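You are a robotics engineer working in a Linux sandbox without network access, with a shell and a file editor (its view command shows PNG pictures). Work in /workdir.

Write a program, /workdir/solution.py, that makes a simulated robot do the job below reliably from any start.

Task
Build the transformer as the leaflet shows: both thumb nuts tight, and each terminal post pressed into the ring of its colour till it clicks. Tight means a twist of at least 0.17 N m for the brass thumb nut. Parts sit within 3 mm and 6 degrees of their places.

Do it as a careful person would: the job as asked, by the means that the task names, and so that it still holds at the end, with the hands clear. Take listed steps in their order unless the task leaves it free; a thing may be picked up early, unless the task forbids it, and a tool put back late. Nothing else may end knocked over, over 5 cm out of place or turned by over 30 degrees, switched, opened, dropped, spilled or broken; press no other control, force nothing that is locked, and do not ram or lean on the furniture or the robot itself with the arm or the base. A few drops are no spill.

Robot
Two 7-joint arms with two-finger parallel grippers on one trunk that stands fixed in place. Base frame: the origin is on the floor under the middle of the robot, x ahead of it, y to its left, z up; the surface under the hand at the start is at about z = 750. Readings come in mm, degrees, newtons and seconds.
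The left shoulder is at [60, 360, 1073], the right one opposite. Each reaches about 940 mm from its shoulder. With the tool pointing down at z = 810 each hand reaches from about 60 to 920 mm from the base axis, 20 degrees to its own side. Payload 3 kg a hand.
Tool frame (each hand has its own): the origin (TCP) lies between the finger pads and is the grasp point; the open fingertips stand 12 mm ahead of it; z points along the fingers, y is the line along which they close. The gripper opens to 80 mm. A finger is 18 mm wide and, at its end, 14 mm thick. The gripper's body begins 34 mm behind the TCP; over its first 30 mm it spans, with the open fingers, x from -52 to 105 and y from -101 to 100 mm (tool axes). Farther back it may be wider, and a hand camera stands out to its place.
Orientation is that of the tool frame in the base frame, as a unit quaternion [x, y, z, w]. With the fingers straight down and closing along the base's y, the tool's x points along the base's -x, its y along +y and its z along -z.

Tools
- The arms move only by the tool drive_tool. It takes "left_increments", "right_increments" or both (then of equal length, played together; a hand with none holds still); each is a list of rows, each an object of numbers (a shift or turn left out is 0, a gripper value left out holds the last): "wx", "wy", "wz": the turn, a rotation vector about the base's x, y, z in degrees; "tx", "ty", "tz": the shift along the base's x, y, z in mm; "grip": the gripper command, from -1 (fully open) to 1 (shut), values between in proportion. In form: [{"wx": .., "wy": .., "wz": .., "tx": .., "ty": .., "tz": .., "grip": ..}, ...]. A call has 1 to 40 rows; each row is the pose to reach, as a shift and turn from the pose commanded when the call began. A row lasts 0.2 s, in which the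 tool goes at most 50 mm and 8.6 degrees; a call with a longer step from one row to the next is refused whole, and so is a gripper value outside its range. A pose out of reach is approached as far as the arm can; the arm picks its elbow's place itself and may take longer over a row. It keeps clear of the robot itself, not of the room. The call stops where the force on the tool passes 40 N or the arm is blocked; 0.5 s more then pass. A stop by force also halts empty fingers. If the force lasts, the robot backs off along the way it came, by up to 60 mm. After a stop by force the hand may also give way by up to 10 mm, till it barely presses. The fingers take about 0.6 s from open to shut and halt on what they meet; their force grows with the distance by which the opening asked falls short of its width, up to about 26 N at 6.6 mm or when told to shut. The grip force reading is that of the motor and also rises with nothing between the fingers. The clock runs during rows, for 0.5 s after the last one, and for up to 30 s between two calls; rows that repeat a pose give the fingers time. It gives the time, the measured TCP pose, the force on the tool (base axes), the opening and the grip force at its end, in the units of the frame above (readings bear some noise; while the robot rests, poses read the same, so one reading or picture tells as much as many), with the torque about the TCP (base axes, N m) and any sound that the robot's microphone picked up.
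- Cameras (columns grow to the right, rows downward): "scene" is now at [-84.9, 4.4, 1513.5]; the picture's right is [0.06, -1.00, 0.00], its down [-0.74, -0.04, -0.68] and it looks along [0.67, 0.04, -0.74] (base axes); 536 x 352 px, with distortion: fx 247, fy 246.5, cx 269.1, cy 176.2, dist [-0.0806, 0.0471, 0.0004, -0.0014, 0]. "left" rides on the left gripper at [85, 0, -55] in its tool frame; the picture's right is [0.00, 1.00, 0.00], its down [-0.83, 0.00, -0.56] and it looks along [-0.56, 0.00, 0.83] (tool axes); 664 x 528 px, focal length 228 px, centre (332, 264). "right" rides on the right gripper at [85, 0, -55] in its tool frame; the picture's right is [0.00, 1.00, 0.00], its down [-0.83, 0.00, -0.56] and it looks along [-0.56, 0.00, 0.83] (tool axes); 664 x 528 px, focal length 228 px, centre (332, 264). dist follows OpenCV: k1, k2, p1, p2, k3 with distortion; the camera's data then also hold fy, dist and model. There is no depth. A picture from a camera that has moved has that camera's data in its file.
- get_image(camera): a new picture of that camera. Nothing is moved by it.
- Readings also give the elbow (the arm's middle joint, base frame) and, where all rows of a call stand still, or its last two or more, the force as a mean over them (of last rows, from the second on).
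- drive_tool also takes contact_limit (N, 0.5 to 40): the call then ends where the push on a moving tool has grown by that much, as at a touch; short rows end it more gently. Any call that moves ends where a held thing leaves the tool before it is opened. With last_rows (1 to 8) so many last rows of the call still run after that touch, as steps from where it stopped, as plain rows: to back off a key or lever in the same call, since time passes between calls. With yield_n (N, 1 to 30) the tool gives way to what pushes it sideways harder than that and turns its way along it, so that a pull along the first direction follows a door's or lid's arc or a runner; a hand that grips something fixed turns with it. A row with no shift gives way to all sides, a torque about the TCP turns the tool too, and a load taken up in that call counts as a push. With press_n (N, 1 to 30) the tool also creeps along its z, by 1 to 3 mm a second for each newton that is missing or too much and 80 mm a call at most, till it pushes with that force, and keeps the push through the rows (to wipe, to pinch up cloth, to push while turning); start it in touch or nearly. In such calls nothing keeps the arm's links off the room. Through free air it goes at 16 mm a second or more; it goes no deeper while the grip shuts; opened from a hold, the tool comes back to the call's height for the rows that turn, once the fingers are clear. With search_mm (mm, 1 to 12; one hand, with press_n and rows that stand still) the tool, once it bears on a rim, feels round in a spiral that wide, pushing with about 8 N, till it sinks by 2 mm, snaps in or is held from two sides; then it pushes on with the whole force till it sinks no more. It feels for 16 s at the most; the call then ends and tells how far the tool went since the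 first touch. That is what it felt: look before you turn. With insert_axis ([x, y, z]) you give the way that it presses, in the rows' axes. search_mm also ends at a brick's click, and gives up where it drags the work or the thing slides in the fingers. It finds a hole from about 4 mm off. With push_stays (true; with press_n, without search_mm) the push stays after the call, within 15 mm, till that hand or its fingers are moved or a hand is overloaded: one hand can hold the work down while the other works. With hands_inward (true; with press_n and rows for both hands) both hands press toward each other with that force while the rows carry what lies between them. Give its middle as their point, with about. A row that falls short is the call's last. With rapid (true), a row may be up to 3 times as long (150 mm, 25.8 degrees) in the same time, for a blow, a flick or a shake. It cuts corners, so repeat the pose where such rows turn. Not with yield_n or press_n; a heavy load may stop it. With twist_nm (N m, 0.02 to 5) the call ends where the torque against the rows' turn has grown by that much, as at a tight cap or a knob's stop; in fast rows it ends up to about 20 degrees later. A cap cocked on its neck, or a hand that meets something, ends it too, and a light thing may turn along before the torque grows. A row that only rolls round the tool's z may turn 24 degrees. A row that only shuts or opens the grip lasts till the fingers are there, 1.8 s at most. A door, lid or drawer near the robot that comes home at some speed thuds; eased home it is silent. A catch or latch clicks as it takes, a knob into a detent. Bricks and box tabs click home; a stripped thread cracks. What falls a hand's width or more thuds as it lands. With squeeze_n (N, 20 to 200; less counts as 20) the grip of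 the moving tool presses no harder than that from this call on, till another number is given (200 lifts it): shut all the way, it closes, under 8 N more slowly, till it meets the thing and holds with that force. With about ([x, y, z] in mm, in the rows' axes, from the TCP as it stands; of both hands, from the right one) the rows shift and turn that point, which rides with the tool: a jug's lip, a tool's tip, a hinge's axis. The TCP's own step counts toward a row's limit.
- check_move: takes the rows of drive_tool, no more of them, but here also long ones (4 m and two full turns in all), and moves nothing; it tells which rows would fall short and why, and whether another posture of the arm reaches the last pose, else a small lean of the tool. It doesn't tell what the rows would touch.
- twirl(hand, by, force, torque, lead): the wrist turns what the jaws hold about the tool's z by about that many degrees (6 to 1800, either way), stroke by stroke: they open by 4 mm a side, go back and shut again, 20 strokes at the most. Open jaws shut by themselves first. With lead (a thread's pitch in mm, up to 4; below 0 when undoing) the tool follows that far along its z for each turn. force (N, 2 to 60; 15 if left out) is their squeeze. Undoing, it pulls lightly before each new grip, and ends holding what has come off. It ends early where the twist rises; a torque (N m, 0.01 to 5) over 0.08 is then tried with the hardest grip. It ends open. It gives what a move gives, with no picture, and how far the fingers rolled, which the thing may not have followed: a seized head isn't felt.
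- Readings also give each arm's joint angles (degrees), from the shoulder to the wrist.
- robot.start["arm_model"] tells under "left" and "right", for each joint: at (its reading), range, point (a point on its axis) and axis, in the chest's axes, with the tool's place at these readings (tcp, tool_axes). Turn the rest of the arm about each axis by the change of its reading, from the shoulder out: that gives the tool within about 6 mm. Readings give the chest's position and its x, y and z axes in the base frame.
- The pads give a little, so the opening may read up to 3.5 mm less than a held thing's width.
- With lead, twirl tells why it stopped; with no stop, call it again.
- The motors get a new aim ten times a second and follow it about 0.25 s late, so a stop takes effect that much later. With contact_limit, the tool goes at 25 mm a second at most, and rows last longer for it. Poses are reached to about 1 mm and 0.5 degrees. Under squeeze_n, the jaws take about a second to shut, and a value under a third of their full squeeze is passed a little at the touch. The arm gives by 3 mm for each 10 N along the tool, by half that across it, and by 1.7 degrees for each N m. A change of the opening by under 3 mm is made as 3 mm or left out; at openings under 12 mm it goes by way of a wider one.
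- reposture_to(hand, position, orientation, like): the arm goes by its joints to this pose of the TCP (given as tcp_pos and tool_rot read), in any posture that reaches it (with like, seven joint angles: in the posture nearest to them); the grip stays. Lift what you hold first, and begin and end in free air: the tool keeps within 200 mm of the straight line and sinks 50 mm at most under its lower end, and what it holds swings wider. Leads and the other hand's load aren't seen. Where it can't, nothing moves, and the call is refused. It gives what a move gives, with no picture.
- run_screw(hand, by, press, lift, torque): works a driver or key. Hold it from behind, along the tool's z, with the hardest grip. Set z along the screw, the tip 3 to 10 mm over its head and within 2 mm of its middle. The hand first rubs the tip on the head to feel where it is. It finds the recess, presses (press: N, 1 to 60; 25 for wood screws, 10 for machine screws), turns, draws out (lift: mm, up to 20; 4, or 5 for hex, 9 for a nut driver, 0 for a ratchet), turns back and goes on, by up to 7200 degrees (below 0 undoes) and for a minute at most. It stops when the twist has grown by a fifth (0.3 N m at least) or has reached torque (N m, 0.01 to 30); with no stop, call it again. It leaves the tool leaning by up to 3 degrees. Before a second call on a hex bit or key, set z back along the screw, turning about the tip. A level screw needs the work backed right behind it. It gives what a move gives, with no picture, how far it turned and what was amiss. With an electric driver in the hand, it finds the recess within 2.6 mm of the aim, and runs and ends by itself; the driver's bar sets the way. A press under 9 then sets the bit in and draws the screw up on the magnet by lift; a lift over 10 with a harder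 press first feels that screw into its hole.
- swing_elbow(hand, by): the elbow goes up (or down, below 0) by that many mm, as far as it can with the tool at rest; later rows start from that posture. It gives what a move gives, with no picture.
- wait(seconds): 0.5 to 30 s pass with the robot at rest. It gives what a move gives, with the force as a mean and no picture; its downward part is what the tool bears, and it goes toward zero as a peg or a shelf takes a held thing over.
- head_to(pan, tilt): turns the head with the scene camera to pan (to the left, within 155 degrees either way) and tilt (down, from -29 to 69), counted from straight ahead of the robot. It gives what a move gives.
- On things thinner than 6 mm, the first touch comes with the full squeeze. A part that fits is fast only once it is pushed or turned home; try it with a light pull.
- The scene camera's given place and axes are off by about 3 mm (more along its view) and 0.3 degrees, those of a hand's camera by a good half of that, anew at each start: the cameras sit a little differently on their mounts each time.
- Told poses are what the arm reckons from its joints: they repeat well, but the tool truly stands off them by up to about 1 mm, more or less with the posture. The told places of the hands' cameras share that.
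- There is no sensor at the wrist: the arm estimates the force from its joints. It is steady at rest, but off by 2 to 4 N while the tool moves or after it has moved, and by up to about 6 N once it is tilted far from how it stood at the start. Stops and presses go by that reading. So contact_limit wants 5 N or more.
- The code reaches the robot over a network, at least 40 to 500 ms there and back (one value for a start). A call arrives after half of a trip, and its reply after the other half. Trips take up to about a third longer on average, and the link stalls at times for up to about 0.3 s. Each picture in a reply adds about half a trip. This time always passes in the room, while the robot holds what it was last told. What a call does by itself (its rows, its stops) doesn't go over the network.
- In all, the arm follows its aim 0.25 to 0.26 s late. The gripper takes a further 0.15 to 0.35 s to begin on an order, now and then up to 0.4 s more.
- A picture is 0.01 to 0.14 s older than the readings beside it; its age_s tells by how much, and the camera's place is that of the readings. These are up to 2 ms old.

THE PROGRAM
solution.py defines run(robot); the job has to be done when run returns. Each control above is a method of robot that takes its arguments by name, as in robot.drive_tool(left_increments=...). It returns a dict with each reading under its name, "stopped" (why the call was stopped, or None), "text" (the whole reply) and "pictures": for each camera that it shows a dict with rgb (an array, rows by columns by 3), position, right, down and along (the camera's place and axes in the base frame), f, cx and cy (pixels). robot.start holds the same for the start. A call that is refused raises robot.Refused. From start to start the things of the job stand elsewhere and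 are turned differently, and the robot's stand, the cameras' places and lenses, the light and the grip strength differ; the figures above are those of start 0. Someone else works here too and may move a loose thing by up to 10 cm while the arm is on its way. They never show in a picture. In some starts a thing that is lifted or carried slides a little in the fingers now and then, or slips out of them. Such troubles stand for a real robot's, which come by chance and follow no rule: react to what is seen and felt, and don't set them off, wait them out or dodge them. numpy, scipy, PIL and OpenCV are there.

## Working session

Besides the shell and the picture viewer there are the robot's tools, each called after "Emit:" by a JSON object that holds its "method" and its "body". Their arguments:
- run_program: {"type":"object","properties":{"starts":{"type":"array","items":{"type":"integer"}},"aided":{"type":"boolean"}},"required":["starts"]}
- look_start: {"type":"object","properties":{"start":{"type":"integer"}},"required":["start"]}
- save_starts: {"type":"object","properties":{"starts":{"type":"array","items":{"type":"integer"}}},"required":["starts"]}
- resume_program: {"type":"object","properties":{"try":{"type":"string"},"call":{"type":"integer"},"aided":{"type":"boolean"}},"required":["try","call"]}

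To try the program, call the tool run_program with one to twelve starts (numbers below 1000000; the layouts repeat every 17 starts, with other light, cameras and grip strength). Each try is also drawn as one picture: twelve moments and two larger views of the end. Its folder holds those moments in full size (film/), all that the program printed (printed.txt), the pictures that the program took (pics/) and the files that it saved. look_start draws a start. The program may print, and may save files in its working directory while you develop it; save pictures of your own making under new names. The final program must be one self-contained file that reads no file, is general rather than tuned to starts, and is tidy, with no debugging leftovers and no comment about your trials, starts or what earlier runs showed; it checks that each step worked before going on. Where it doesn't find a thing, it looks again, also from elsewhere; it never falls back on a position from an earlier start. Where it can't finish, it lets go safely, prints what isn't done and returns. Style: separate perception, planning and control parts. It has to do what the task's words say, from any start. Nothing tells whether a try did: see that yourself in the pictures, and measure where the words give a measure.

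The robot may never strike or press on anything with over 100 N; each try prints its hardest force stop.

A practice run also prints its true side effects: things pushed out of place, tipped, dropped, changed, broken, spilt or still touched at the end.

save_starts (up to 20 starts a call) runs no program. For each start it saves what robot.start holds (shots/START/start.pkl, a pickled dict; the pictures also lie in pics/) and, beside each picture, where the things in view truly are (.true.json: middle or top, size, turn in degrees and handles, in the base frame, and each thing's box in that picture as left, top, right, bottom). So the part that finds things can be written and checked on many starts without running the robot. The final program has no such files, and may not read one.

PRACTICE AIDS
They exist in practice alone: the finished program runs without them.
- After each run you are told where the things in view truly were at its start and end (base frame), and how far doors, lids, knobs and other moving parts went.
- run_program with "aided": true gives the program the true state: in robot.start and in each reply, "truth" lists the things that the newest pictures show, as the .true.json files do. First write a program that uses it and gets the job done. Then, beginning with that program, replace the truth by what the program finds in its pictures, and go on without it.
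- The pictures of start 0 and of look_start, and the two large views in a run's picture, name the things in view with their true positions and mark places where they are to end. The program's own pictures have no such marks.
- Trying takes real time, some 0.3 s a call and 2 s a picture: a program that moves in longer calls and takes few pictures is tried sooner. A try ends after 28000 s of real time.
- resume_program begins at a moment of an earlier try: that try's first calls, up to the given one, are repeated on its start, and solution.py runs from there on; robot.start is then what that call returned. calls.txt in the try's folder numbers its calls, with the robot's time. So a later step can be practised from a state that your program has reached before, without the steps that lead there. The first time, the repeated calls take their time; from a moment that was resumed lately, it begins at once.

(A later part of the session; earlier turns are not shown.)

```bash
cd /workdir && cat src/c_shape.py src/d_kit.py src/e_fit.py
```

```text
class Prism:
    """A convex polygon (anticlockwise) drawn out along z; its rims may be bevelled."""

    def __init__(self, polygon, bottom, top, rims=("top", "bottom"), sides=True, spacing=1.5, bevel=0.0):
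        self.polygon, self.bottom, self.top = np.array(polygon, float), bottom, top
        self.sides, self.spacing = sides, spacing
        following = np.roll(self.polygon, -1, axis=0)
        along = (following - self.polygon) / norm(following - self.polygon, axis=1, keepdims=True)
        self.outward = np.c_[along[:, 1], -along[:, 0], 0 * along[:, 0]]
        self.walls = np.sum(self.outward[:, :2] * self.polygon, axis=1)
        self.normals, self.offsets = np.vstack([self.outward, UP, -UP]), np.r_[self.walls, top, -bottom]
        self.corners = np.vstack([np.c_[self.polygon, np.full(len(along), z)] for z in (bottom, top)])
        self.rims = NO_EDGES
        for rim in rims:
            sign, z = (1, top - bevel) if rim == "top" else (-1, bottom + bevel)
            for a, b, outward in zip(self.polygon, following, self.outward):
                side = line((*a, z), (*b, z), max(1, round(norm(b - a) / spacing)))
                self.rims += side.moved(pose(-bevel * outward))
            if bevel:
                self.normals = np.vstack([self.normals, (self.outward + sign * UP) / np.sqrt(2)])
                self.offsets = np.r_[self.offsets, (self.walls - bevel + sign * z) / np.sqrt(2)]

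    def edges(self, eye):
        """The rims, and the two sides as they are seen from the eye."""
        edges = self.rims
        if self.sides:
            facing = self.outward @ eye > self.walls
            for corner in self.polygon[facing != np.roll(facing, 1)]:
                edges += line((*corner, self.bottom + 1), (*corner, self.top - 1),
                              max(2, int((self.top - self.bottom) / self.spacing)))
        return edges

    def surface(self):
        """Points a few mm apart on the sides and on both ends."""
        closed = np.vstack([self.polygon, self.polygon[:1]])
        walked = np.r_[0, np.cumsum(norm(np.diff(closed, axis=0), axis=1))]
        stops = np.linspace(0, walked[-1], max(6, int(walked[-1] / 4)), endpoint=False)
        outline = np.c_[np.interp(stops, walked, closed[:, 0]), np.interp(stops, walked, closed[:, 1])]
        heights = np.linspace(self.bottom, self.top, 2 + int((self.top - self.bottom) / 9))
        spans = (np.linspace(low, high, 3 + int((high - low) / 7))[1:-1] for low, high in zip(closed.min(axis=0), closed.max(axis=0)))
        inner = np.array(list(itertools.product(*spans)))
        return np.vstack([np.c_[ring, np.full(len(ring), z)]
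                          for ring, levels in ((outline, heights), (inner, (self.bottom, self.top))) for z in levels])

    def hides(self, points, eye, margin=-0.25):
        room = self.offsets + margin - points @ self.normals.T
        rate = (eye - points) @ self.normals.T
        share = room / np.where(abs(rate) < 1e-9, 1e-9, rate)
        enters = np.max(np.where(rate < 0, share, 0), axis=1)
        leaves = np.min(np.where(rate >= 0, share, 1), axis=1)
        return np.maximum(enters, 0) < leaves


def round_section(radius, x=0.0, count=32):
    angle = (np.arange(count) + 0.5) * 2 * np.pi / count
    return np.c_[x + radius * np.cos(angle), radius * np.sin(angle)]


def box_section(half_x, half_y, corner=0.0, x=0.0):
    arc = np.linspace(0, np.pi / 2, 5) if corner else np.zeros(1)
    quarters = [np.c_[x + sx * (half_x - corner) + corner * np.cos(arc + k * np.pi / 2),
                      sy * (half_y - corner) + corner * np.sin(arc + k * np.pi / 2)]
                for k, (sx, sy) in enumerate(((1, 1), (-1, 1), (-1, -1), (1, -1)))]
    return np.vstack(quarters)


class Shape:
    """A thing as prisms, with further edges such as the rims of its holes."""

    def __init__(self, prisms, marks=NO_EDGES):
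        self.prisms, self.marks = prisms, marks
        self.corners = np.vstack([prism.corners for prism in prisms])
        self.middle = (prisms[0].corners.min(axis=0) + prisms[0].corners.max(axis=0)) / 2
        self.radius = norm(self.corners - self.middle, axis=1).max()
        self.surface = np.vstack([prism.surface for prism in prisms])

    def hides(self, frame, points, eye, margin=-0.25):
        back = inverse(frame)
        points, eye = apply(back, points), apply(back, eye)
        return np.any([prism.hides(points, eye, margin) for prism in self.prisms], axis=0)

    def draw(self, image, frame, view, origin=0):
        """Set the shape's silhouette to 1, in an image that begins at the pixel `origin`."""
        for prism in self.prisms:
            points = apply(frame, prism.corners)
            if not view.faces(points).all():
                points = apply(frame, prism.surface)
            if view.faces(points).any():
                fill_hull(image, view.project(points[view.faces(points)]) - origin, 1)

    def visible(self, frame, view, others=()):
        """The edges, in the thing's own axes, that the view shows; others are
        (shape, frame) of things that may stand in the way."""
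        eye = apply(inverse(frame), view.eye)
        edges = sum((prism.edges(eye) for prism in self.prisms), self.marks)
        points = apply(frame, edges.points)
        shown = ~self.hides(frame, points, view.eye) & view.shows(view.project(points))
        for shape, where in others:
            shown &= ~shape.hides(where, points, view.eye, 0.3)
        return edges[shown]


# ----------------------------------------------------------------------------
# The kit. A part's origin lies in the middle of the face that it sits on, its
# x runs along its length and its z points up when it is in its place.
# ----------------------------------------------------------------------------

LIMB_X, LIMB_HALF, LIMB_SHOULDER, LIMB_TOP = 35.0, 10.8, 92.2, 95.0
ROD_X, ROD_TOP = 76.0, 141.0
BOARD_THICKNESS, BLOCK_HEIGHT = 8.0, 12.0
POST_HEIGHT, PIN_LENGTH, POST_RADIUS = 20.0, 10.0, 7.3
SOCKET_X = (-44.0, -22.0, 0.0, 22.0, 44.0)
POST_COLOURS = ("black", "red", "yellow", "green", "blue")
AS_BUILT, ON_SIDE, ON_END, OVERTURNED = np.eye(3), turn("x", 90), turn("y", 90), turn("x", 180)


class Rest:
    """A way in which a shape lies on a level; it looks the same after a turn by `period`."""

    def __init__(self, shape, rotation, period):
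        shift = -rotation @ shape.middle
        shift[2] = -(shape.corners @ rotation.T)[:, 2].min()
        self.pose, self.period = pose(shift, rotation), period
        self.upright, self.level = rotation is AS_BUILT, abs(rotation[2, 2]) > 0.5
        self.top = apply(self.pose, shape.prisms[0].corners)[:, 2].max()


class Kind:
    """A kind of thing: its shape, its colours, and the ways in which and levels on which it may lie,
    the usual ones first. The accent, (colours, corners), is a patch that tells its two ends apart."""

    def __init__(self, name, shape, colours, rests, accent=None, levels=(TABLE,)):
        self.name, self.shape, self.colours, self.accent, self.levels = name, shape, colours, accent, levels
        self.rests = [Rest(shape, *rest) for rest in rests]
        self.height, self.large = shape.corners[:, 2].max(), shape.radius > 30


def holes(xs, z, radius, count=16):
    return sum((circle(x, 0, z, radius, count) for x in xs), NO_EDGES)


def ring_kind(name, height, colours):
    shape = Shape([Prism(box_section(25, 25, 9), 0, height, spacing=2)],
                  rectangle(11.35, 11.35, height, corner=1) + rectangle(11.35, 11.35, 0, corner=1))
    return Kind(name, shape, colours, [(AS_BUILT, 90), (ON_SIDE, 180)])


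def post_kind(colour):
    shape = Shape([Prism(round_section(POST_RADIUS, count=24), 0, POST_HEIGHT, spacing=1.2, bevel=0.25),
                   Prism(round_section(2.8, count=12), -PIN_LENGTH, 0, rims=("bottom",), spacing=1.0, bevel=0.25)])
    colours = {"black": ("black", "steel"), "yellow": ("yellow", "brass")}.get(colour, (colour,))
    return Kind(colour + " post", shape, colours, [(ON_END, 360), (OVERTURNED, 1)], (("brass", "yellow"), shape.prisms[1].corners))


CORE = Kind("core", Shape(
    [Prism(box_section(94.4, 44.5, 2), 0, 6.4, rims=("top",), sides=False, spacing=3),
     Prism(box_section(68, 20), 6, 28, rims=(), sides=False)]
    + [Prism(box_section(LIMB_HALF, LIMB_HALF, 0, x), 30, LIMB_SHOULDER, rims=("top",), spacing=2) for x in (-LIMB_X, LIMB_X)]
    + [Prism(round_section(2.8, x, 24), 30, ROD_TOP - 2, rims=(), spacing=2) for x in (-ROD_X, ROD_X)]),
    ("slate", "steel", "black"), [(AS_BUILT, 180)])
SPACER = ring_kind("spacer", 10, ("moss",))
COPPER_COIL = ring_kind("copper coil", 24, ("copper", "sheen"))
TAPED_COIL = ring_kind("taped coil", 20, ("yellow", "brass"))
YOKE = Kind("yoke", Shape([Prism(box_section(86, 11), 0, 16, rims=("top",), spacing=3, bevel=0.1)], holes((-ROD_X, ROD_X), 16, 3.3)),
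            ("steel", "black", "white"), [(AS_BUILT, 180)])
SLEEVE = Kind("sleeve", Shape([Prism(round_section(9.85), 0, 14, bevel=0.2)]),
              ("white", "steel"), [(AS_BUILT, 1), (ON_SIDE, 180)])
BOARD = Kind("board", Shape([Prism(box_section(89, 24, 4), 0, BOARD_THICKNESS, rims=("top",), sides=False, spacing=3, bevel=0.3)],
                            holes((-ROD_X, ROD_X) + SOCKET_X, BOARD_THICKNESS, 3.2) + holes(SOCKET_X, BOARD_THICKNESS, 10.4, 24)),
             ("brown",) + POST_COLOURS, [(AS_BUILT, 360)],
             (("white", "steel"), box_corners((-30, 52), (-20, -13), [BOARD_THICKNESS])), (TABLE + BLOCK_HEIGHT, TABLE))
NUT = Kind("nut", Shape([Prism(round_section(12.3), 4.3, 14, bevel=0.3),
                         Prism(round_section(7.7), 0, 4.3, rims=("bottom",), sides=False, bevel=0.3)],
                        circle(0, 0, 14, 3.3) + circle(0, 0, 0, 3.3)),
           ("brass", "yellow"), [(AS_BUILT, 1), (OVERTURNED, 1), (ON_SIDE, 360)])
POSTS = {colour: post_kind(colour) for colour in POST_COLOURS}
RACK = Kind("rack", Shape([Prism(box_section(100, 18, 3), 0, 14, rims=("top",), sides=False, spacing=3)],
                          holes((-80, -40, 0, 40, 80), 14, 3.5)), ("pale",), [(AS_BUILT, 180)])
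BLOCK = Kind("block", Shape([Prism(box_section(60, 12), 0, BLOCK_HEIGHT)]), ("pale",), [(AS_BUILT, 180)])
KIT = [CORE, BOARD, YOKE, RACK] + [TAPED_COIL, COPPER_COIL] * 2 + [SPACER] * 4 + [SLEEVE, NUT] * 2 + list(POSTS.values())


class Thing:
    """One thing on the bench. Its frame is None while its place is not known; once it is built in,
    its seat is its pose in the core's axes. A board that lies face down has the frame of an upright one."""

    def __init__(self, kind, frame=None, rest=None, quality=0.0):
        self.kind, self.frame, self.rest, self.quality = kind, frame, rest, quality
        self.seat = self.lost_at = None
        self.face_down = False

    @property
    def middle(self):
        return apply(self.frame, self.kind.shape.middle)

    @property
    def base(self):
        """The level pose under its middle, at the height of its lowest point."""
        return flat(*self.middle[:2], apply(self.frame, self.kind.shape.corners)[:, 2].min(),
                    heading(self.frame[:3, :3] @ self.rest.pose[0, :3]))

    @property
    def tilted(self):
        return angle_between(self.frame[:3, :3] @ self.rest.pose[2, :3], UP) > 0.5

    @property
    def perched(self):
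        """Whether it has come to lie or to lean on some other thing."""
        return self.tilted or all(abs(self.base[2, 3] - level) > 1 for level in self.kind.levels)

    def at(self, base):
        return Thing(self.kind, base @ self.rest.pose, self.rest)

    def lose(self, point):
        self.frame, self.seat, self.lost_at = None, None, point


def pad_edges(opening):
    """The outline of both dark finger pads, in tool axes."""
    edges = NO_EDGES
    for side in (-1, 1):
        def at(x, depth, z):
            return x, side * (opening / 2 + depth), z
        edges += (line(at(8.6, 9.29, -4.5), at(8.6, 9.29, 8.5), 14) + line(at(7, 7.92, -5.3), at(-7, 7.92, -5.3), 10)
                  + line(at(-8.75, 2.5, -4.99), at(-8.75, 7, -4.99), 6) + line(at(8.6, 2.5, 10.06), at(8.6, 8, 10.06), 6))
    return edges


def calibrate_camera(view):
    """Where the camera truly sits on the hand, from where it sees the finger pads."""
    pads = pad_edges(view.opening).moved(view.tool)
    brightness = np.log(view.smooth.mean(axis=2) + 8)
    pixels, normals = image_normals(view, pads)
    shifts = np.array(list(itertools.product(np.arange(-25.0, 26.0), repeat=2)))[:, None]
    seen = []
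    for outline, across in zip(np.split(pixels, 2), np.split(normals, 2)):
        outward = 1.5 * across * np.sign(np.sum((outline - outline.mean(0)) * across, axis=1))[:, None]
        contrast = (view.sample(outline + shifts + outward, brightness)
                    - view.sample(outline + shifts - outward, brightness))
        seen.append(outline + shifts[np.clip(contrast, -0.5, 0.5).mean(axis=1).argmax()])

    def remounted(error):
        other = copy.copy(view)
        other.camera = view.tool @ nudged(CAMERA_MOUNT, error)
        return other

    rough = least_squares(lambda shift: (remounted(np.r_[shift, 0, 0, 0]).project(pads.points) - np.vstack(seen)).ravel(),
                          np.zeros(3)).x
    rough = np.r_[rough, 0, 0, 0]
    fine, support = fit_edges(lambda error: [(remounted(rough + error), pads)], 6, (10, 10, 10, 0.02, 0.02, 0.3))
    return nudged(CAMERA_MOUNT, rough + fine), support


def refine(shape, frame, views, prior, others=(), pivot=None, reaches=(3, 2, 1.5)):
    """The pose near `frame` at which the shape fits the views best, and how well (0 to 1).
    prior: the expected errors along and about the axes of `pivot` (else of the frame)."""
    support = 0.0
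    for stage in (reaches, reaches[-1:] * 2):
        seen = [(view, shape.visible(frame, view, others)) for view in views]
        seen = [(view, edges) for view, edges in seen if len(edges) >= 8]
        if not seen:
            return frame, 0.0
        about = frame if pivot is None else pivot
        rest = inverse(about) @ frame
        step, support = fit_edges(
            lambda step: [(view, edges.moved(nudged(about, step) @ rest)) for view, edges in seen], 6, prior, stage)
        frame = nudged(about, step) @ rest
    return frame, support
```

```bash
cd /workdir && cat src/f_find.py
```

```text
def area_grid(area, step, height):
    """An area is (x from, x to, y from, y to)."""
    return level_grid(np.arange(*area[:2], step), np.arange(*area[2:], step), height)


def area_round(point, reach):
    return point[0] - reach, point[0] + reach, point[1] - reach, point[1] + reach


def cover(view, things):
    """An image that is 1 where the view shows neither the hand nor any of these things."""
    hidden = np.zeros(view.free.shape, np.uint8)
    for thing in things:
        thing.kind.shape.draw(hidden, thing.frame, view)
    return view.free * (cv2.dilate(hidden, np.ones((5, 5), np.uint8)) == 0)


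def likeness(kind, frame, view, usable):
    """How much more of the kind's colours lies in its silhouette than round it (1 at
    best), and the share of the silhouette that could be looked at."""
    pixels = view.project(apply(frame, kind.shape.corners))
    band = int(np.clip(4 * view.focal / norm(frame[:3, 3] - view.eye), 3, 10))
    low = np.floor(np.clip(pixels.min(axis=0), -300, 900)).astype(int) - band - 2
    size = np.ceil(np.clip(pixels.max(axis=0), -300, 900)).astype(int) + band + 2 - low
    inside = np.zeros(size[::-1], np.uint8)
    kind.shape.draw(inside, frame, view, low)
    around = cv2.dilate(inside, np.ones((2 * band + 1,) * 2, np.uint8)) - cv2.dilate(inside, np.ones((3, 3), np.uint8))

    def crop(image):
        return cv2.warpAffine(image, np.c_[np.eye(2), -low], tuple(map(int, size)), flags=cv2.INTER_NEAREST)

    usable = crop(usable)
    colour = crop(view.coloured(kind.colours + (kind.accent[0] if kind.accent else ()))) * usable
    fill, spill = ((colour * part).sum() / max((usable * part).sum(), 1) for part in (inside, around))
    return float(fill - spill), float((usable * inside).sum() / max(inside.sum(), 1))


def shows_collar(plain, collared, view):
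    """Whether a nut that lies flat has its collar up, given its fits with either face up."""
    rings = np.array([apply(plain.base, circle(0, 0, 14, radius).points) for radius in np.arange(5.5, 10.6, 0.5)])
    brightness = view.sample(view.project(rings)).mean(axis=2)
    contrast = np.sort(np.ptp(brightness, axis=0))[-12:].mean() / brightness.mean()
    return collared.quality - plain.quality + contrast / 2 > 0.07


def ring_shares(frame, view):
    """For each socket of a board, how much the ring round it shows of each post's colour."""
    def share(x, colour):
        ring = circle(x, 0, BOARD_THICKNESS, 6) + circle(x, 0, BOARD_THICKNESS, 8)
        return view.sample(view.project(apply(frame, ring.points)), view.coloured(POSTS[colour].colours)).mean()

    return np.array([[share(x, colour) for colour in POST_COLOURS] for x in SOCKET_X])


TILT_DOUBT = 0.06


class Sight:
    """Some views, less what known things hide in them."""

    def __init__(self, views, known=()):
        self.views, self.known = views, list(known)
        self.usable = [cover(view, self.known) for view in views]
        self.weights = [usable * view.nearness ** 6 for view, usable in zip(views, self.usable)]

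    def from_above(self, area, step, colours, heights):
        """How much each spot of an area has these colours at all of these heights."""
        shares = []
        for height in heights:
            grid = area_grid(area, step, height)
            total = sum(view.rectified(np.dstack([weight * view.coloured(colours), weight]), grid)
                        for view, weight in zip(self.views, self.weights))
            shares.append(np.where(total[..., 1] > 0, total[..., 0] / np.maximum(total[..., 1], 1e-20), 0.3))
        return np.min(shares, axis=0).astype(np.float32)

    def showing(self, thing):
        """The two nearest views that show most of a thing's place, with what is usable of them."""
        nearest = sorted(zip(self.views, self.usable), key=lambda pair: norm(pair[0].eye - thing.middle))
        return list(itertools.islice((pair for pair in nearest if likeness(thing.kind, thing.frame, *pair)[1] > 0.45), 2))

    def check(self, thing):
        """The thing as fitted to the nearest views, with a quality from 0 to 1. A level one stays level."""
        kind, chosen = thing.kind, self.showing(thing)
        if not chosen:
            return Thing(kind, thing.frame, thing.rest)
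        others = [(other.kind.shape, other.frame) for other in self.known if norm(other.middle - thing.middle) < 250]
        prior = (4, 4, 6, 10, 10, 6) if thing.tilted else (4, 4, 0.6, 0.01, 0.01, 6)
        frame, support = refine(kind.shape, thing.frame, [view for view, _ in chosen], prior, others, thing.base, (5, 3, 2, 1.5))
        colour = np.mean([likeness(kind, frame, *pair)[0] for pair in chosen])
        seen = Thing(kind, frame, thing.rest)
        lowest = seen.base[2, 3]
        if thing.tilted:
            seen.frame = raised(frame, max(TABLE - lowest, 0))
        else:
            seen = seen.at(raised(seen.base, thing.base[2, 3] - lowest))
        seen.quality = float(np.sqrt(max(colour, 0) * support)) - TILT_DOUBT * thing.tilted * (1 + max(TABLE - lowest, 0) / 4)
        return seen

    def lean(self, thing):
        """The best fit of a thing near a level sighting of it, with one side up on something."""
        kind, eye = thing.kind, min((view.eye for view in self.views), key=lambda eye: norm(eye - thing.middle))
        length, width, _ = np.ptp(apply(thing.rest.pose, kind.shape.corners), axis=0)
        fits = []
        for (axis, span), lift in itertools.product((("x", width), ("y", length)), (-16, -7, 7, 16)):
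            start = thing.at(thing.base @ pose(rotation=turn(axis, np.clip(np.degrees(lift / span), -25, 25))))
            ray = eye - start.middle
            start.frame = shifted(start.frame, ray / ray[2] * (thing.base[2, 3] - start.base[2, 3]))
            fits.append(self.check(start))
        seen = self.check(max(fits, key=lambda fit: fit.quality))
        return seen if seen.middle[2] > TABLE + thing.rest.top / 2 + 2 else thing

    def search(self, kind, rest, level, area, step, count):
        """The places in an area that are most like the kind, lying on this level."""
        grid = area_grid(area, step, level)
        heights = level + rest.top * np.array((0.1, 0.95) if rest.level else (0.5,) if kind.accent else (0.15, 0.85))
        body = self.from_above(area, step, kind.colours, heights)
        accent = kind.accent and self.from_above(area, step, kind.accent[0], heights[-1:])
        yaws = np.arange(0, rest.period, min(12.0, 150 * step / kind.shape.radius))
        scores = []
        for yaw in yaws:
            frame = flat(0, 0, 0, yaw) @ rest.pose
            kernels = template(kind, frame, step)
            scores.append(cv2.filter2D(body, -1, kernels[0], borderType=cv2.BORDER_REPLICATE))
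            if kind.accent:
                scores[-1] += 0.25 * cv2.filter2D(accent, -1, kernels[1])
        best, chosen = np.max(scores, axis=0), np.argmax(scores, axis=0)
        sightings, swings = [], range(0, 360, 30 if kind is NUT and not rest.level else 360)
        while len(sightings) < count and best.max() > 0.3:
            peak = np.unravel_index(best.argmax(), best.shape)
            fits = (self.check(Thing(kind, flat(*grid[peak], yaws[chosen[peak]] + swing) @ rest.pose, rest)) for swing in swings)
            sightings.append(max(fits, key=lambda fit: fit.quality))
            best[norm(grid - grid[peak], axis=2) < 0.7 * kind.shape.radius + 3] = 0
        return sightings


def template(kind, frame, step):
    """Filters that answer to the kind's footprint, and to its accent, seen from above."""
    half, fine = int((kind.shape.radius + 8) / step), 3

    def footprint(corners, grown=0.0):
        image = np.zeros(((2 * half + 1) * fine,) * 2, np.uint8)
        fill_hull(image, (apply(frame, corners)[:, :2] / step + half + 0.5) * fine - 0.5, 1)
        image = cv2.distanceTransform(1 - image, cv2.DIST_L2, 3) <= grown * fine / step
        return cv2.resize(image.astype(np.float32), (2 * half + 1,) * 2, interpolation=cv2.INTER_AREA)

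    body = footprint(kind.shape.prisms[0].corners)
    accent = footprint(kind.accent[1]) if kind.accent else 0 * body
    around = (footprint(kind.shape.prisms[0].corners, 6) - body) * (1 - accent)
    return body / body.sum() - around / around.sum(), accent / max(accent.sum(), 1)


def overlap(one, other):
    """Whether two sightings claim the same spot."""
    def holds(outer, inner):
        local = apply(inverse(outer.frame), inner.middle)
        return np.all(abs(local - outer.kind.shape.middle)[:2] < np.ptp(outer.kind.shape.corners, axis=0)[:2] / 2 + 2)
    return norm((one.middle - other.middle)[:2]) < 12 or any(
        a.rest.level and holds(a, b) for a, b in ((one, other), (other, one)))


def find_things(missing, known, views, area, step, least, bench):
    """Give the missing things the best places that the views offer, large things first. Till
    the bench is mapped nothing has been handled, and so each is taken to lie in its usual way."""
    known = list(known)
    for low, high, coarseness in ((140, np.inf, 2), (60, 140, 1.6), (25, 60, 1.3), (0, 25, 1)):
        wanted = [thing for thing in missing if low <= thing.kind.shape.radius < high]
        if not wanted:
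            continue
        sight, sightings = Sight(views, known), []
        for kind in dict.fromkeys(thing.kind for thing in wanted):
            count = 4 + sum(thing.kind is kind for thing in wanted)
            found = [seen for rest, level in list(itertools.product(kind.rests, kind.levels))[:None if bench else 1]
                     for seen in sight.search(kind, rest, level, area, step * coarseness, count)
                     if not (bench and bench.under_leaflet(seen.middle))]
            best = sorted(found, key=lambda seen: -seen.quality)[:2]
            if bench and kind.large and best and best[0].quality < 0.8:
                found += [sight.lean(seen) for seen in best]
            sightings += found
        for seen in sorted(sightings, key=lambda seen: -seen.quality):
            thing = next((thing for thing in wanted if thing.kind is seen.kind and thing.frame is None), None)
            rivals = [other for other in known if other.kind is seen.kind or not seen.tilted]
            if thing and seen.quality > least and not any(overlap(seen, other) for other in rivals):
                thing.frame, thing.rest, thing.quality = seen.frame, seen.rest, seen.quality
                known.append(thing)


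SURVEY_AREA = (300.0, 1040.0, -700.0, 560.0)
BENCH_AREA, MAP_STEP = (280.0, 1160.0, -900.0, 640.0), 4.0
CLUTTER_HEIGHT, LEAFLET_HEIGHT, LEAFLET_LEAN = 36.0, 270.0, 0.62


class BenchMap:
    """Where the bench is bare, and what stands on it besides the kit. Whatever reaches
    far back from bare wood is taken for a leaflet, which leans away from the robot."""

    def __init__(self, views, things):
        self.grid = area_grid(BENCH_AREA, MAP_STEP, TABLE)
        wood = np.max([view.rectified(cv2.blur(view.coloured(("wood", "pale", "shade")), (3, 3)) * view.free * (view.nearness > 0.17),
                                      self.grid) for view in views], axis=0) > 0.9
        wood = ndimage.binary_opening(wood, np.ones((3, 3)))
        for thing in things:
            under = np.zeros(wood.shape, np.uint8)
            fill_hull(under, self._cells(apply(thing.frame, thing.kind.shape.corners)), 1)
            wood |= ndimage.binary_dilation(under, iterations=4)
        pieces, _ = ndimage.label(wood)
        self.bare = ~ndimage.binary_opening(pieces != np.argmax(np.bincount(pieces[wood])), np.ones((4, 4)))
        self.room = ndimage.distance_transform_edt(self.bare) * MAP_STEP
        self.leaflet, self.points = self._standing()

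    def _cells(self, points):
        return (np.asarray(points)[..., :2] - self.grid[0, 0, :2]) / MAP_STEP

    def _at(self, image, point):
        return ndimage.map_coordinates(image, self._cells(point)[::-1, None], order=0)[0]

    def room_at(self, point):
        return self._at(self.room, point)

    def under_leaflet(self, point):
        return self._at(self.leaflet, point)

    def _standing(self):
        """The cells under the leaflet, and points on all that stands on the bench."""
        columns = np.arange(self.bare.shape[1])
        front = np.maximum.accumulate(np.where(self.bare, columns, -1), axis=1)
        back = np.minimum.accumulate(np.where(self.bare, columns, columns[-1])[:, ::-1], axis=1)[:, ::-1]
        taken = ndimage.binary_opening(~self.bare & (front >= 0), np.ones((4, 4)))
        leaning = taken & ((back - front) * MAP_STEP > 120) & (np.cumsum(self.bare, axis=1) * MAP_STEP > 200)
        leaning = ndimage.binary_opening(leaning, np.ones((8, 8)))
        height = np.where(leaning, np.minimum((columns - front) * MAP_STEP / LEAFLET_LEAN, LEAFLET_HEIGHT), CLUTTER_HEIGHT) * taken
        lowest = ndimage.minimum_filter(height, 5)
        points = [self.grid[row, column] + (0, 0, z)
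                  for row, column in 2 * np.argwhere(taken[::2, ::2])
                  for z in np.arange(height[row, column], lowest[row, column] - 1, -14)]
        return ndimage.binary_erosion(leaning, iterations=2), np.reshape(points, (-1, 3))
```

```bash
cd /workdir && cat src/fz_world.py
```

```text
class World:
    """What is known of the bench and of the things on it."""

    def __init__(self):
        self.things = [Thing(kind) for kind in KIT]
        self.core, self.board = self.of_kind(CORE)[0], self.of_kind(BOARD)[0]
        self.fixtures, self.bench, self.mishaps = [], None, []

    def of_kind(self, kind):
        return [thing for thing in self.things if thing.kind is kind]

    def missing(self):
        return [thing for thing in self.things if thing.frame is None]

    def known(self, but=None):
        return [thing for thing in self.things if thing.frame is not None and thing is not but]

    def built(self, but=None):
        return [thing for thing in self.known(but) if thing is self.core or thing.seat is not None]

    def loose(self):
        return [thing for thing in self.things if thing.frame is not None and thing.seat is None and thing is not self.core]

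    def obstacles(self, ignored=()):
        points = surfaces([thing for thing in self.known() + self.fixtures if thing not in ignored])
        points = np.vstack([points, self.bench.points]) if self.bench else points
        return points[points[:, 2] > TABLE + 1]

    def wariness(self, side, tool):
        """A cost for poses like those at which this arm has run into trouble."""
        return sum(25 * np.exp(-norm(np.divide(distance(tool, other), (60, 25))) ** 2)
                   for arm, other in self.mishaps if arm == side)

    def support(self, seat):
        return (self.board if seat.on_board else self.core).frame

    def move_core(self, frame):
        """Stand the core at a frame, its x to the robot's right, and take along what sits on it."""
        self.core.frame = flat(*frame[:2, 3], TABLE, wrap(heading(frame[:, 0]) + 90, 180) - 90)
        for thing in self.built(but=self.core):
            thing.frame = self.core.frame @ thing.seat

    def slide(self, thing, base):
        """Note where a thing was slid to; one that is built in has taken the core along."""
        thing.frame = base @ thing.rest.pose
        if thing.seat is not None:
            self.move_core(thing.frame @ inverse(thing.seat))

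    def build_in(self, thing, seat, yaw):
        thing.frame = self.support(seat) @ flat(seat.x, 0, seat.height, yaw)
        thing.seat, seat.part = inverse(self.core.frame) @ thing.frame, thing

    def survey(self, views):
        """Find all that is missing, and map the rest of the bench."""
        find_things(self.missing(), self.known(), views, SURVEY_AREA, 2.0, 0.45, self.bench)
        if self.board in self.loose() and self.board.base[2, 3] > TABLE + 1 and not self.fixtures:
            self.fixtures.append(Thing(BLOCK, raised(self.board.base, -BLOCK_HEIGHT), BLOCK.rests[0]))
        if self.core.frame is not None:
            self.move_core(self.core.frame)
        self.bench = BenchMap(views, self.known())

    def review(self, views, point):
        """Check the loose things round a point, and look there for those that are missing."""
        for thing in self.loose():
            if norm((thing.middle - point)[:2]) < 100 + thing.kind.shape.radius:
                sight = Sight(views, self.known(thing))
                if sight.showing(thing):
                    seen = sight.check(thing)
                    if seen.quality > 0.45:
                        thing.frame = seen.frame
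                    else:
                        thing.lose(thing.middle)
        find_things(self.missing(), self.known(), views, area_round(point, 250), 2.0, 0.55, self.bench)
        for fixture in self.fixtures:
            self.follow(fixture, views[-1], 120)

    def find_perched(self, thing, views):
        """Look round the place where a thing was lost, for it to lie on other things."""
        kind, point = thing.kind, thing.lost_at
        sight = Sight(views, [other for other in self.known() if other.kind.colours[0] in kind.colours])
        tops = {2 * round(apply(other.frame, prism.corners)[:, 2].max() / 2) for other in self.known() + self.fixtures
                for prism in other.kind.shape.prisms[:2] if norm((other.middle - point)[:2]) < 220}
        sightings = [seen for level in tops | {TABLE + 3} for rest in kind.rests
                     for seen in sight.search(kind, rest, level, area_round(point, 170), 2.0 + kind.shape.radius / 50, 1)]
        if kind.large:
            sightings += [sight.lean(seen) for seen in sorted(sightings, key=lambda seen: -seen.quality)[:3]]
        seen = max(sightings, key=lambda seen: seen.quality, default=Thing(kind))
        if seen.quality > (0.5 if kind.large else 0.35):
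            thing.frame, thing.rest, thing.quality = seen.frame, seen.rest, seen.quality

    def follow(self, thing, view, reach):
        """Find a loose thing again within reach of its last place. Returns whether it is there."""
        seen, known = Thing(thing.kind), self.known(thing)
        find_things([seen], known, [view], area_round(thing.middle, reach), 1.5, 0.55, self.bench)
        sight = Sight([view], [] if thing.perched else known)
        seen = max(sight.check(thing), seen, key=lambda seen: seen.quality + 0.05 * (seen.rest is thing.rest))
        if seen.quality <= (0.55 if not thing.perched else 0.45 if thing.kind.large else 0.3):
            return False
        if thing.kind is NUT and seen.rest.level:
            faces = [sight.check(Thing(NUT, seen.base @ rest.pose, rest)) for rest in NUT.rests[:2]]
            seen = faces[int(shows_collar(*faces, view))]
        turned = heading((inverse(thing.base) @ seen.base)[:, 0])
        alike = inverse(seen.rest.pose) @ flat(0, 0, 0, wrap(turned, seen.rest.period) - turned) @ seen.rest.pose
        thing.frame, thing.rest, thing.quality = seen.frame @ alike, seen.rest, seen.quality
        thing.face_down = thing.kind is BOARD and np.sum(ring_shares(thing.frame, view).max(axis=0) > 0.5) < 3
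        return True

    def follow_core(self, view, hiding=()):
        """Fit the core anew, by the board once that is on. Returns whether it is still about where it was."""
        thing = self.core if self.board.seat is None else self.board
        others = [(other.kind.shape, other.frame) for other in self.built(but=thing)] + list(hiding)
        fits = [refine(thing.kind.shape, thing.frame @ flat(x, y, 0, 0), [view], (2, 2, 1, 0.01, 0.01, 1), others)
                for x, y in ((0, 0), (3, 3), (3, -3), (-3, 3), (-3, -3))]
        frame, self.core.quality = max(fits, key=lambda fit: fit[1] + 0.05 * (fit is fits[0]))
        if self.core.quality > 0.45:
            self.move_core(frame)
        return self.core.quality > 0.45

    def find_core(self, view):
        """Find the core again, with all that sits on it. Returns whether the view shows it."""
        thing, last = self.core if self.board.seat is None else self.board, self.core.frame
        sightings = Sight([view]).search(thing.kind, thing.rest, thing.frame[2, 3], area_round(thing.middle, 250), 3.0, 4)
        fits = []
        for frame in [last] + [seen.frame for seen in sightings]:
            self.move_core(frame)
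            if self.follow_core(view) and self.follow_core(view):
                fits.append((self.core.quality, self.core.frame))
        self.move_core(max(fits, key=lambda fit: fit[0], default=(0, last))[1])
        return bool(fits)

    def height_seen(self, seat, view):
        """How far above its seat the view shows a part that was put on; None if it is not there."""
        others = [(other.kind.shape, other.frame) for other in self.built(but=seat.part)]
        fits = [refine(seat.kind.shape, raised(seat.part.frame, height), [view], (0.3, 0.3, 2, 0.2, 0.2, 1), others)
                for height in np.arange(0, seat.entry - seat.height + 2, 3)]
        frame, seat.part.quality = max(fits, key=lambda fit: fit[1] + 0.1 * (fit is fits[0]))
        return frame[2, 3] - seat.part.frame[2, 3] if seat.part.quality > 0.55 else None

    def ring_colours(self, view):
        """The colour of each ring on the board, from its left end on."""
        shares = ring_shares(self.board.frame, view)
        rings, colours = linear_sum_assignment(shares, maximize=True)
        return [POST_COLOURS[index] for index in colours] if np.sort(shares[rings, colours])[1] > 0.5 else None


def hold_seen(kind, hold, view):
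    """How a thing lies in the jaws, where it may have sunk or swung from `hold`, and the
    quality (0 to 1) of that sighting."""
    pivot = flat(*view.tool[:3, 3], heading(view.tool[:, 1]) - 90)

    def fitted(start, swing):
        frame, support = refine(kind.shape, start, [view], (0.3, 0.3, 2, 0.2, swing, 0.3), pivot=pivot)
        return frame, float(np.sqrt(max(likeness(kind, frame, view, view.free)[0], 0.3) * support))

    best = fitted(view.tool @ hold, 0.02)
    for sunk in (3, 6, 9):
        best = max(best, fitted(raised(view.tool @ hold, -sunk), 0.02), key=lambda fit: fit[1] + 0.04 * (fit is best))
    starts = [view.tool @ pose(rotation=turn("y", swing)) @ inverse(view.tool) @ best[0] for swing in (0, -6, 6, -12, 12)]
    swung = max((fitted(start, 4) for start in starts), key=lambda fit: fit[1])
    frame, quality = swung if swung[1] > best[1] + 0.08 else best
    return inverse(view.tool) @ frame, quality
```

```bash
cd /workdir && cat src/g_body.py src/m_arm.py
```

```text
# ----------------------------------------------------------------------------
# Planning: what the arm reaches and what the hand clears
# ----------------------------------------------------------------------------

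UPPER_ARM, FOREARM, FOREARM_KINK, WRIST_OFFSET, HAND_LENGTH = 326.6, 392.8, 12.1, 88.0, 207.2
FULL_OPENING, PAD_MIDDLE, FINGERTIP, PALM = 80.0, 3.5, 12.0, 34.0


def square_to(vector, axis):
    vector = vector - axis * (vector @ axis)
    return vector / max(norm(vector), 1e-9)


class Posture:
    """How an arm (side 1: left, -1: right) stands, elbow up, with its tool at a pose."""

    def __init__(self, side, tool):
        self.shoulder = shoulder = np.array([60.0, side * 360.0, 1073.0])
        axis = tool[:3, 2]
        self.wrist = flange = tool[:3, 3] - HAND_LENGTH * axis
        for _ in range(4):
            self.stretch = norm(self.wrist - shoulder)
            along = (self.wrist - shoulder) / self.stretch
            cosine = (self.stretch ** 2 + FOREARM ** 2 - UPPER_ARM ** 2) / (2 * self.stretch * FOREARM)
            rise = np.arccos(min(cosine, 1.0)) + np.radians(FOREARM_KINK)
            back = square_to(UP, along) * np.sin(rise) - along * np.cos(rise)
            offset = square_to(back, axis)
            self.wrist = flange + WRIST_OFFSET * offset
        self.bend = angle_between(back, -axis)
        self.crossing = -side * flange[1]
        self.roll = wrap(side * heading(offset @ tool[:3, :3]) + 45) - 45
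        self.yaw = 180 + heading(flange - shoulder) + side * self.roll

    def swivel(self, elbow):
        """By how many degrees an elbow has swung aside from straight up."""
        along = (self.wrist - self.shoulder) / norm(self.wrist - self.shoulder)
        return angle_between(square_to(elbow - self.shoulder, along), square_to(UP, along))

    @property
    def strain(self):
        """0 well within the arm's range, rising toward its limits and infinite beyond."""
        rooms = np.array([(714 - self.stretch) / 35, (self.stretch - 280) / 50, self.bend / 37,
                          (118 - self.roll) / 20, (self.roll + 205) / 60, (300 - self.crossing) / 150])
        return np.inf if rooms.min() < 0 else float(25 * np.sum(np.maximum(1 - rooms, 0) ** 2))


def solid(xs, ys, zs, margin, pitch=0.0):
    """A box in tool axes, as its frame, its half sizes and the room that it wants."""
    corners = box_corners(xs, ys, zs)
    return pose(corners.mean(axis=0), turn("y", pitch)), np.ptp(corners, axis=0) / 2, margin


@functools.lru_cache(None)
def hand_solids(opening):
    """Six boxes for the body, camera and wrist, then three for each finger."""
    solids = [solid((-20, 20), (-95, 95), (-44, -PALM), 2.5), solid((-22, 22), (-102, 102), (-112, -42), 4),
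              solid((-52, -20), (-19, 19), (-85, -44), 3), solid((79, 106), (-14, 14), (-80, -54), 4, -34),
              solid((26, 89), (-12, 12), (-92, -80), 1, -23), solid((-48, 48), (-48, 48), (-270, -112), 12)]
    for side in (-1, 1):
        for near, far, zs in ((0, 14, (-6, FINGERTIP)), (2, 21, (-20, -6)), (4, 28, (-PALM, -20))):
            solids.append(solid((-9, 9), (side * (opening / 2 + near), side * (opening / 2 + far)), zs, 1.2))
    frames, halves, margins = map(np.array, zip(*solids))
    corners = np.array([apply(frame, half * box_corners(*[(-1, 1)] * 3)) for frame, half in zip(frames, halves)])
    return frames, halves, margins, corners


def clearances(tool, opening, wrist, points):
    """The spare room (mm) between the hand and these points, and between it and the bench."""
    frames, halves, margins, corners = hand_solids(round(opening))
    lowest = apply(tool, corners)[..., 2].min(axis=1) - TABLE
    bench = min(lowest[:6].min() - 2, lowest[6:].min() + 2, wrist[2] - TABLE - 85)
    local = apply(inverse(tool), points)
    local = local[np.all(abs(local - (25, 0, -125)) < (120, 135, 170), axis=1)]
    outside = np.maximum(abs((local - frames[:, None, :3, 3]) @ frames[:, :3, :3]) - halves[:, None], 0)
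    hand = np.min(np.sqrt(np.min(np.sum(outside ** 2, axis=2), axis=1, initial=900)) - margins)
    return min(hand, np.sqrt(np.min(np.sum((points - wrist) ** 2, axis=1), initial=1e6)) - 85), bench


def gap_to(shape, frame, points):
    """How near these points come to the box round a shape; below 0, how deep they lie in it."""
    local = apply(inverse(frame), points)
    beyond = np.maximum(shape.corners.min(axis=0) - local, local - shape.corners.max(axis=0))
    return float(np.min(norm(np.maximum(beyond, 0), axis=1) + np.minimum(beyond.max(axis=1), 0), initial=1e3))


def curtain(thing):
    """Points from the rim of an overhanging thing down to the bench, which keep a hand from under it."""
    rim = apply(thing.frame, thing.kind.shape.prisms[0].rims.points[::3])
    return np.vstack([rim - drop * UP for drop in np.arange(16, rim[:, 2].max() - TABLE, 16)])


def surfaces(things):
    return np.vstack([np.zeros((0, 3))] + [apply(thing.frame, thing.kind.shape.surface) for thing in things]
                     + [curtain(thing) for thing in things if thing.kind in (YOKE, BOARD) and thing.seat is not None])


def near(points, centre, radius):
    return points[np.sum((points[:, :2] - centre[:2]) ** 2, axis=1) < radius ** 2]


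def pose_cost(side, tool, opening, points):
    """How awkward a pose is for an arm; infinite if it is out of reach or hits something."""
    posture = Posture(side, tool)
    strain = posture.strain
    if strain == np.inf:
        return np.inf
    room, bench = clearances(tool, opening, posture.wrist, points)
    return np.inf if min(room, bench) < 0 else strain + 0.6 * max(6 - room, 0) ** 2


def sweep(side, start, end):
    """Poses from start to end, turning the way round that the wrist allows."""
    ends = []
    for tool in (start, end):
        yaw, roll, lean = Rotation.from_matrix(tool[:3, :3] @ turn("x", 180)).as_euler("ZXY", degrees=True)
        expected = Posture(side, tool).yaw
        ends.append(np.r_[tool[:3, 3], expected + wrap(yaw - expected), lean, roll])
    change = ends[1] - ends[0]
    count = int(max(norm(change[:2]) / 20, norm(change[3:]) / 4)) + 1
    return [pose(step[:3], hand_down(*step[3:])) for step in np.linspace(*ends, count + 1)[1:]]


def bare_detour(start, end, radius, points):
    """A spot to go by, so that a carried thing is over other things as little as may be."""
    spots = level_grid(np.arange(380.0, 800, 30), np.arange(-420.0, 421, 30), 0)[..., :2].reshape(-1, 2)
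    spots = np.vstack([(start + end) / 2, spots])
    tree, costs = KDTree(points[:, :2]), 0
    for fixed in (start, end):
        way = spots[:, None] + np.linspace(0, 1, 24)[:, None] * (fixed - spots)[:, None]
        costs += norm(fixed - spots, axis=1) * (1 + 6 * np.mean(tree.query(way)[0] < radius + 12, axis=1))
    return spots[np.argmin(costs)]


def routes(side, start, end, opening, points, load=None):
    """Ways that lead up from start, across and to above end, clear of the points; the best first.
    A load, (shape, hold), is carried low, and over the bare bench where there is a choice."""
    def in_reach(tool):
        posture = Posture(side, tool)
        return posture.stretch < 716 and posture.crossing < 300

    def at(tool, height):
        return raised(tool, height - tool[2, 3])

    def floor(tool):
        close = near(points, tool[:3, 3], 330)
        for height in np.arange(TABLE + 45, TABLE + 350, 15):
            lifted = at(tool, height)
            room, bench = clearances(lifted, opening, Posture(side, lifted).wrist, close)
            if load:
                room = min(room, gap_to(load[0], lifted @ load[1], close))
                bench = min(bench, apply(lifted @ load[1], load[0].corners)[:, 2].min() - TABLE)
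            if room > 10 and bench > 30:
                return height
        return np.inf

    def upright(tool):
        return pose(tool[:3, 3], hand_down(180))

    near_by = pose((480, side * 200, start[2, 3]), hand_down(180))
    detours = [[], [near_by], [upright(start)], [upright(end)], [upright(start), near_by, upright(end)]]
    if load:
        halfway = sweep(side, start, end)
        spot = bare_detour(start[:2, 3], end[:2, 3], min(load[0].radius, 40), points)
        detours.insert(0, [pose((*spot, start[2, 3]), halfway[len(halfway) // 2][:3, :3])])
    for detour in detours:
        stops = [start] + detour + [end]
        tools = [start] + [tool for one, other in zip(stops, stops[1:]) for tool in sweep(side, one, other)]
        heights = ndimage.maximum_filter1d([floor(tool) for tool in tools], 3)
        heights = np.minimum(np.maximum.accumulate(heights), np.maximum.accumulate(heights[::-1])[::-1])
        heights[[0, -1]] = np.maximum(heights[[0, -1]], (start[2, 3], end[2, 3]))
        steps = np.arange(len(tools))
        heights = np.max(heights - (30 if load else 12) * abs(steps - steps[:, None]), axis=1)
        if heights.max() < np.inf and all(in_reach(at(*stop)) for stop in zip(tools[1:], heights[1:])):
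            way = [at(*stop) for stop in zip(tools, heights)]
            yield way[:-1:2] + way[-1:]
# ----------------------------------------------------------------------------
# Control: one arm
# ----------------------------------------------------------------------------

ROW_KEYS = ("tx", "ty", "tz", "wx", "wy", "wz")
TOUCH = 14.0


class Trouble(Exception):
    """A step did not work; the message says what was seen or felt."""


class Lost(Trouble):
    """A thing is not where it was."""

    def __init__(self, thing):
        super().__init__(f"the {thing.kind.name} is not where it was")
        self.thing = thing


class NoWay(Trouble):
    """An arm cannot get to a pose."""

    def __init__(self, name, target):
        super().__init__(f"the {name} arm has no clear way")
        self.target = target


def between(start, end, share):
    swing = to_rotvec(end[:3, :3] @ start[:3, :3].T)
    return pose(start[:3, 3] + share * (end[:3, 3] - start[:3, 3]), from_rotvec(share * swing) @ start[:3, :3])


def subdivide(start, waypoints, step, swing):
    poses = []
    for end in waypoints:
        length, angle = distance(start, end)
        count = max(1, int(np.ceil(max(length / step, angle / swing) - 1e-6)))
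        poses += [between(start, end, (k + 1) / count) for k in range(count)]
        start = end
    return poses


class Arm:
    """Moves one arm to poses of the base frame and keeps its newest readings."""

    def __init__(self, robot, name):
        self.robot, self.name = robot, name
        self.side = 1 if name == "left" else -1
        self.mount, self.wood, self.clicked = CAMERA_MOUNT, None, False
        self._read(robot.start)
        self.aim = self.tool

    def _read(self, reply):
        def reading(key):
            return reply[f"{self.name}_{key}"]
        self.reply = reply
        self.tool = pose(reading("tcp_pos"), Rotation.from_quat(reading("tool_rot")).as_matrix())
        self.elbow, self.joints = np.array(reading("elbow"), float), np.array(reading("joint angles"), float)
        self.opening = float(reading("opening"))
        self.clicked |= bool(re.search("heard:.*(snap|click)", reply.get("text", "")))

    def _rows(self, poses, opening=None):
        rows, swing = [], np.zeros(3)
        for target in poses:
            short_way = to_rotvec(target[:3, :3] @ self.aim[:3, :3].T)
            swing = min(short_way, short_way * (1 - 360 / max(norm(short_way), 1e-9)), key=lambda way: norm(way - swing))
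            rows.append(dict(zip(ROW_KEYS, map(float, np.r_[target[:3, 3] - self.aim[:3, 3], swing]))))
            if opening is not None:
                rows[-1]["grip"] = float(np.clip(1 - 2 * opening / FULL_OPENING, -1, 1))
        return {f"{self.name}_increments": rows}

    def drive(self, poses, opening=None, **options):
        """One call with these poses as its rows. Returns why it was stopped, or None."""
        self._read(self.robot.drive_tool(**self._rows(poses, opening), **options))
        stopped = self.reply["stopped"]
        if stopped and "row's line" in stopped:
            self.aim = min(subdivide(self.aim, poses, 0.1, 0.5), key=lambda p: sum(distance(p, self.tool)))
        else:
            self.aim = self.tool if stopped or "press_n" in options else poses[-1]
        return stopped

    def move(self, *waypoints, opening=None, step=40.0, swing=8.0, **options):
        """Go through the waypoints in straight lines. Returns why it was stopped, or None."""
        poses = subdivide(self.aim, waypoints, step, swing)
        while poses:
            count = sum(1 for _ in itertools.takewhile(lambda p: distance(p, self.aim)[1] < 170, poses[:40]))
            stopped = self.drive(poses[:count], opening, **options)
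            if stopped:
                return stopped
            poses = poses[count:]
        return None

    def go_through(self, *waypoints, **options):
        """As move, where nothing is expected in the way."""
        stopped = self.move(*waypoints, **options)
        if stopped:
            raise Trouble(f"the {self.name} arm was stopped: {stopped}")
        length, angle = distance(self.tool, self.aim)
        if length > 10 or angle > 4:
            raise Trouble(f"the {self.name} arm fell short by {length:.0f} mm and {angle:.0f} degrees")

    def reaches(self, poses):
        """Whether the arm could go through these poses from where it stands."""
        poses = poses[::-1][::len(poses) // 40 + 1][::-1]
        return "short" not in self.robot.check_move(**self._rows(poses))["text"]

    def feel_to(self, target, step=5.0):
        """Go slowly toward a pose. Returns False if it met something twice on the way."""
        return any(not self.move(target, step=step, contact_limit=TOUCH) for _ in range(2))

    def settle(self, target, tolerance):
        """Come down on a pose and make up for what the sticking joints leave undone.
        Returns the offset of the aim that holds the tool there."""
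        offset = error = np.zeros(3)
        for attempt in range(4):
            offset = offset - 0.7 * error
            if attempt:
                self.go_through(shifted(raised(target, 6), offset))
            arrived = self.feel_to(shifted(target, offset))
            error = self.tool[:3, 3] - target[:3, 3]
            if not arrived or norm(error) > 3:
                raise Trouble(f"the {self.name} hand met something {norm(error):.0f} mm short of its aim")
            if norm(error * (1, 1, 0.35)) < tolerance:
                break
        return offset

    def press(self, force, rows=2, **options):
        """Creep straight down till the tool bears with this force."""
        self.drive([self.aim] * rows, press_n=force, insert_axis=[0, 0, -1], **options)

    def take_bearings(self):
        """In free air the tool stands where it is commanded; a push leaves the aim off from that."""
        if distance(self.aim, self.tool)[0] > 1.5:
            self.aim = pose(self.tool[:3, 3], self.aim[:3, :3])

    def twirl(self, degrees, **options):
        """Returns how far the fingers rolled, and why they stopped early or else None."""
        self._read(self.robot.twirl(hand=self.name, by=float(degrees), **options))
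        self.aim = self.tool
        return float(re.search(r"fingers rolled: (-?[\d.]+)", self.reply["text"]).group(1)), self.reply["stopped"]

    def keep_elbow_up(self):
        if Posture(self.side, self.tool).swivel(self.elbow) > 35:
            self._read(self.robot.swing_elbow(hand=self.name, by=200))
            self.aim = self.tool

    def reposture(self, target, joints):
        """Go by the joints to a pose, in the posture nearest to these joint angles."""
        self._read(self.robot.reposture_to(hand=self.name, position=target[:3, 3].tolist(), like=joints.tolist(),
                                           orientation=Rotation.from_matrix(target[:3, :3]).as_quat().tolist()))
        self.aim = self.tool

    def set_opening(self, opening):
        self.drive([self.aim], opening)

    def look(self):
        picture = self.robot.get_image(camera=self.name)["pictures"][self.name]
        return View(picture, self.opening, self.mount, self.wood)

    def calibrate(self):
        view = self.look()
        self.mount, self.wood = calibrate_camera(view)[0], view.wood
```

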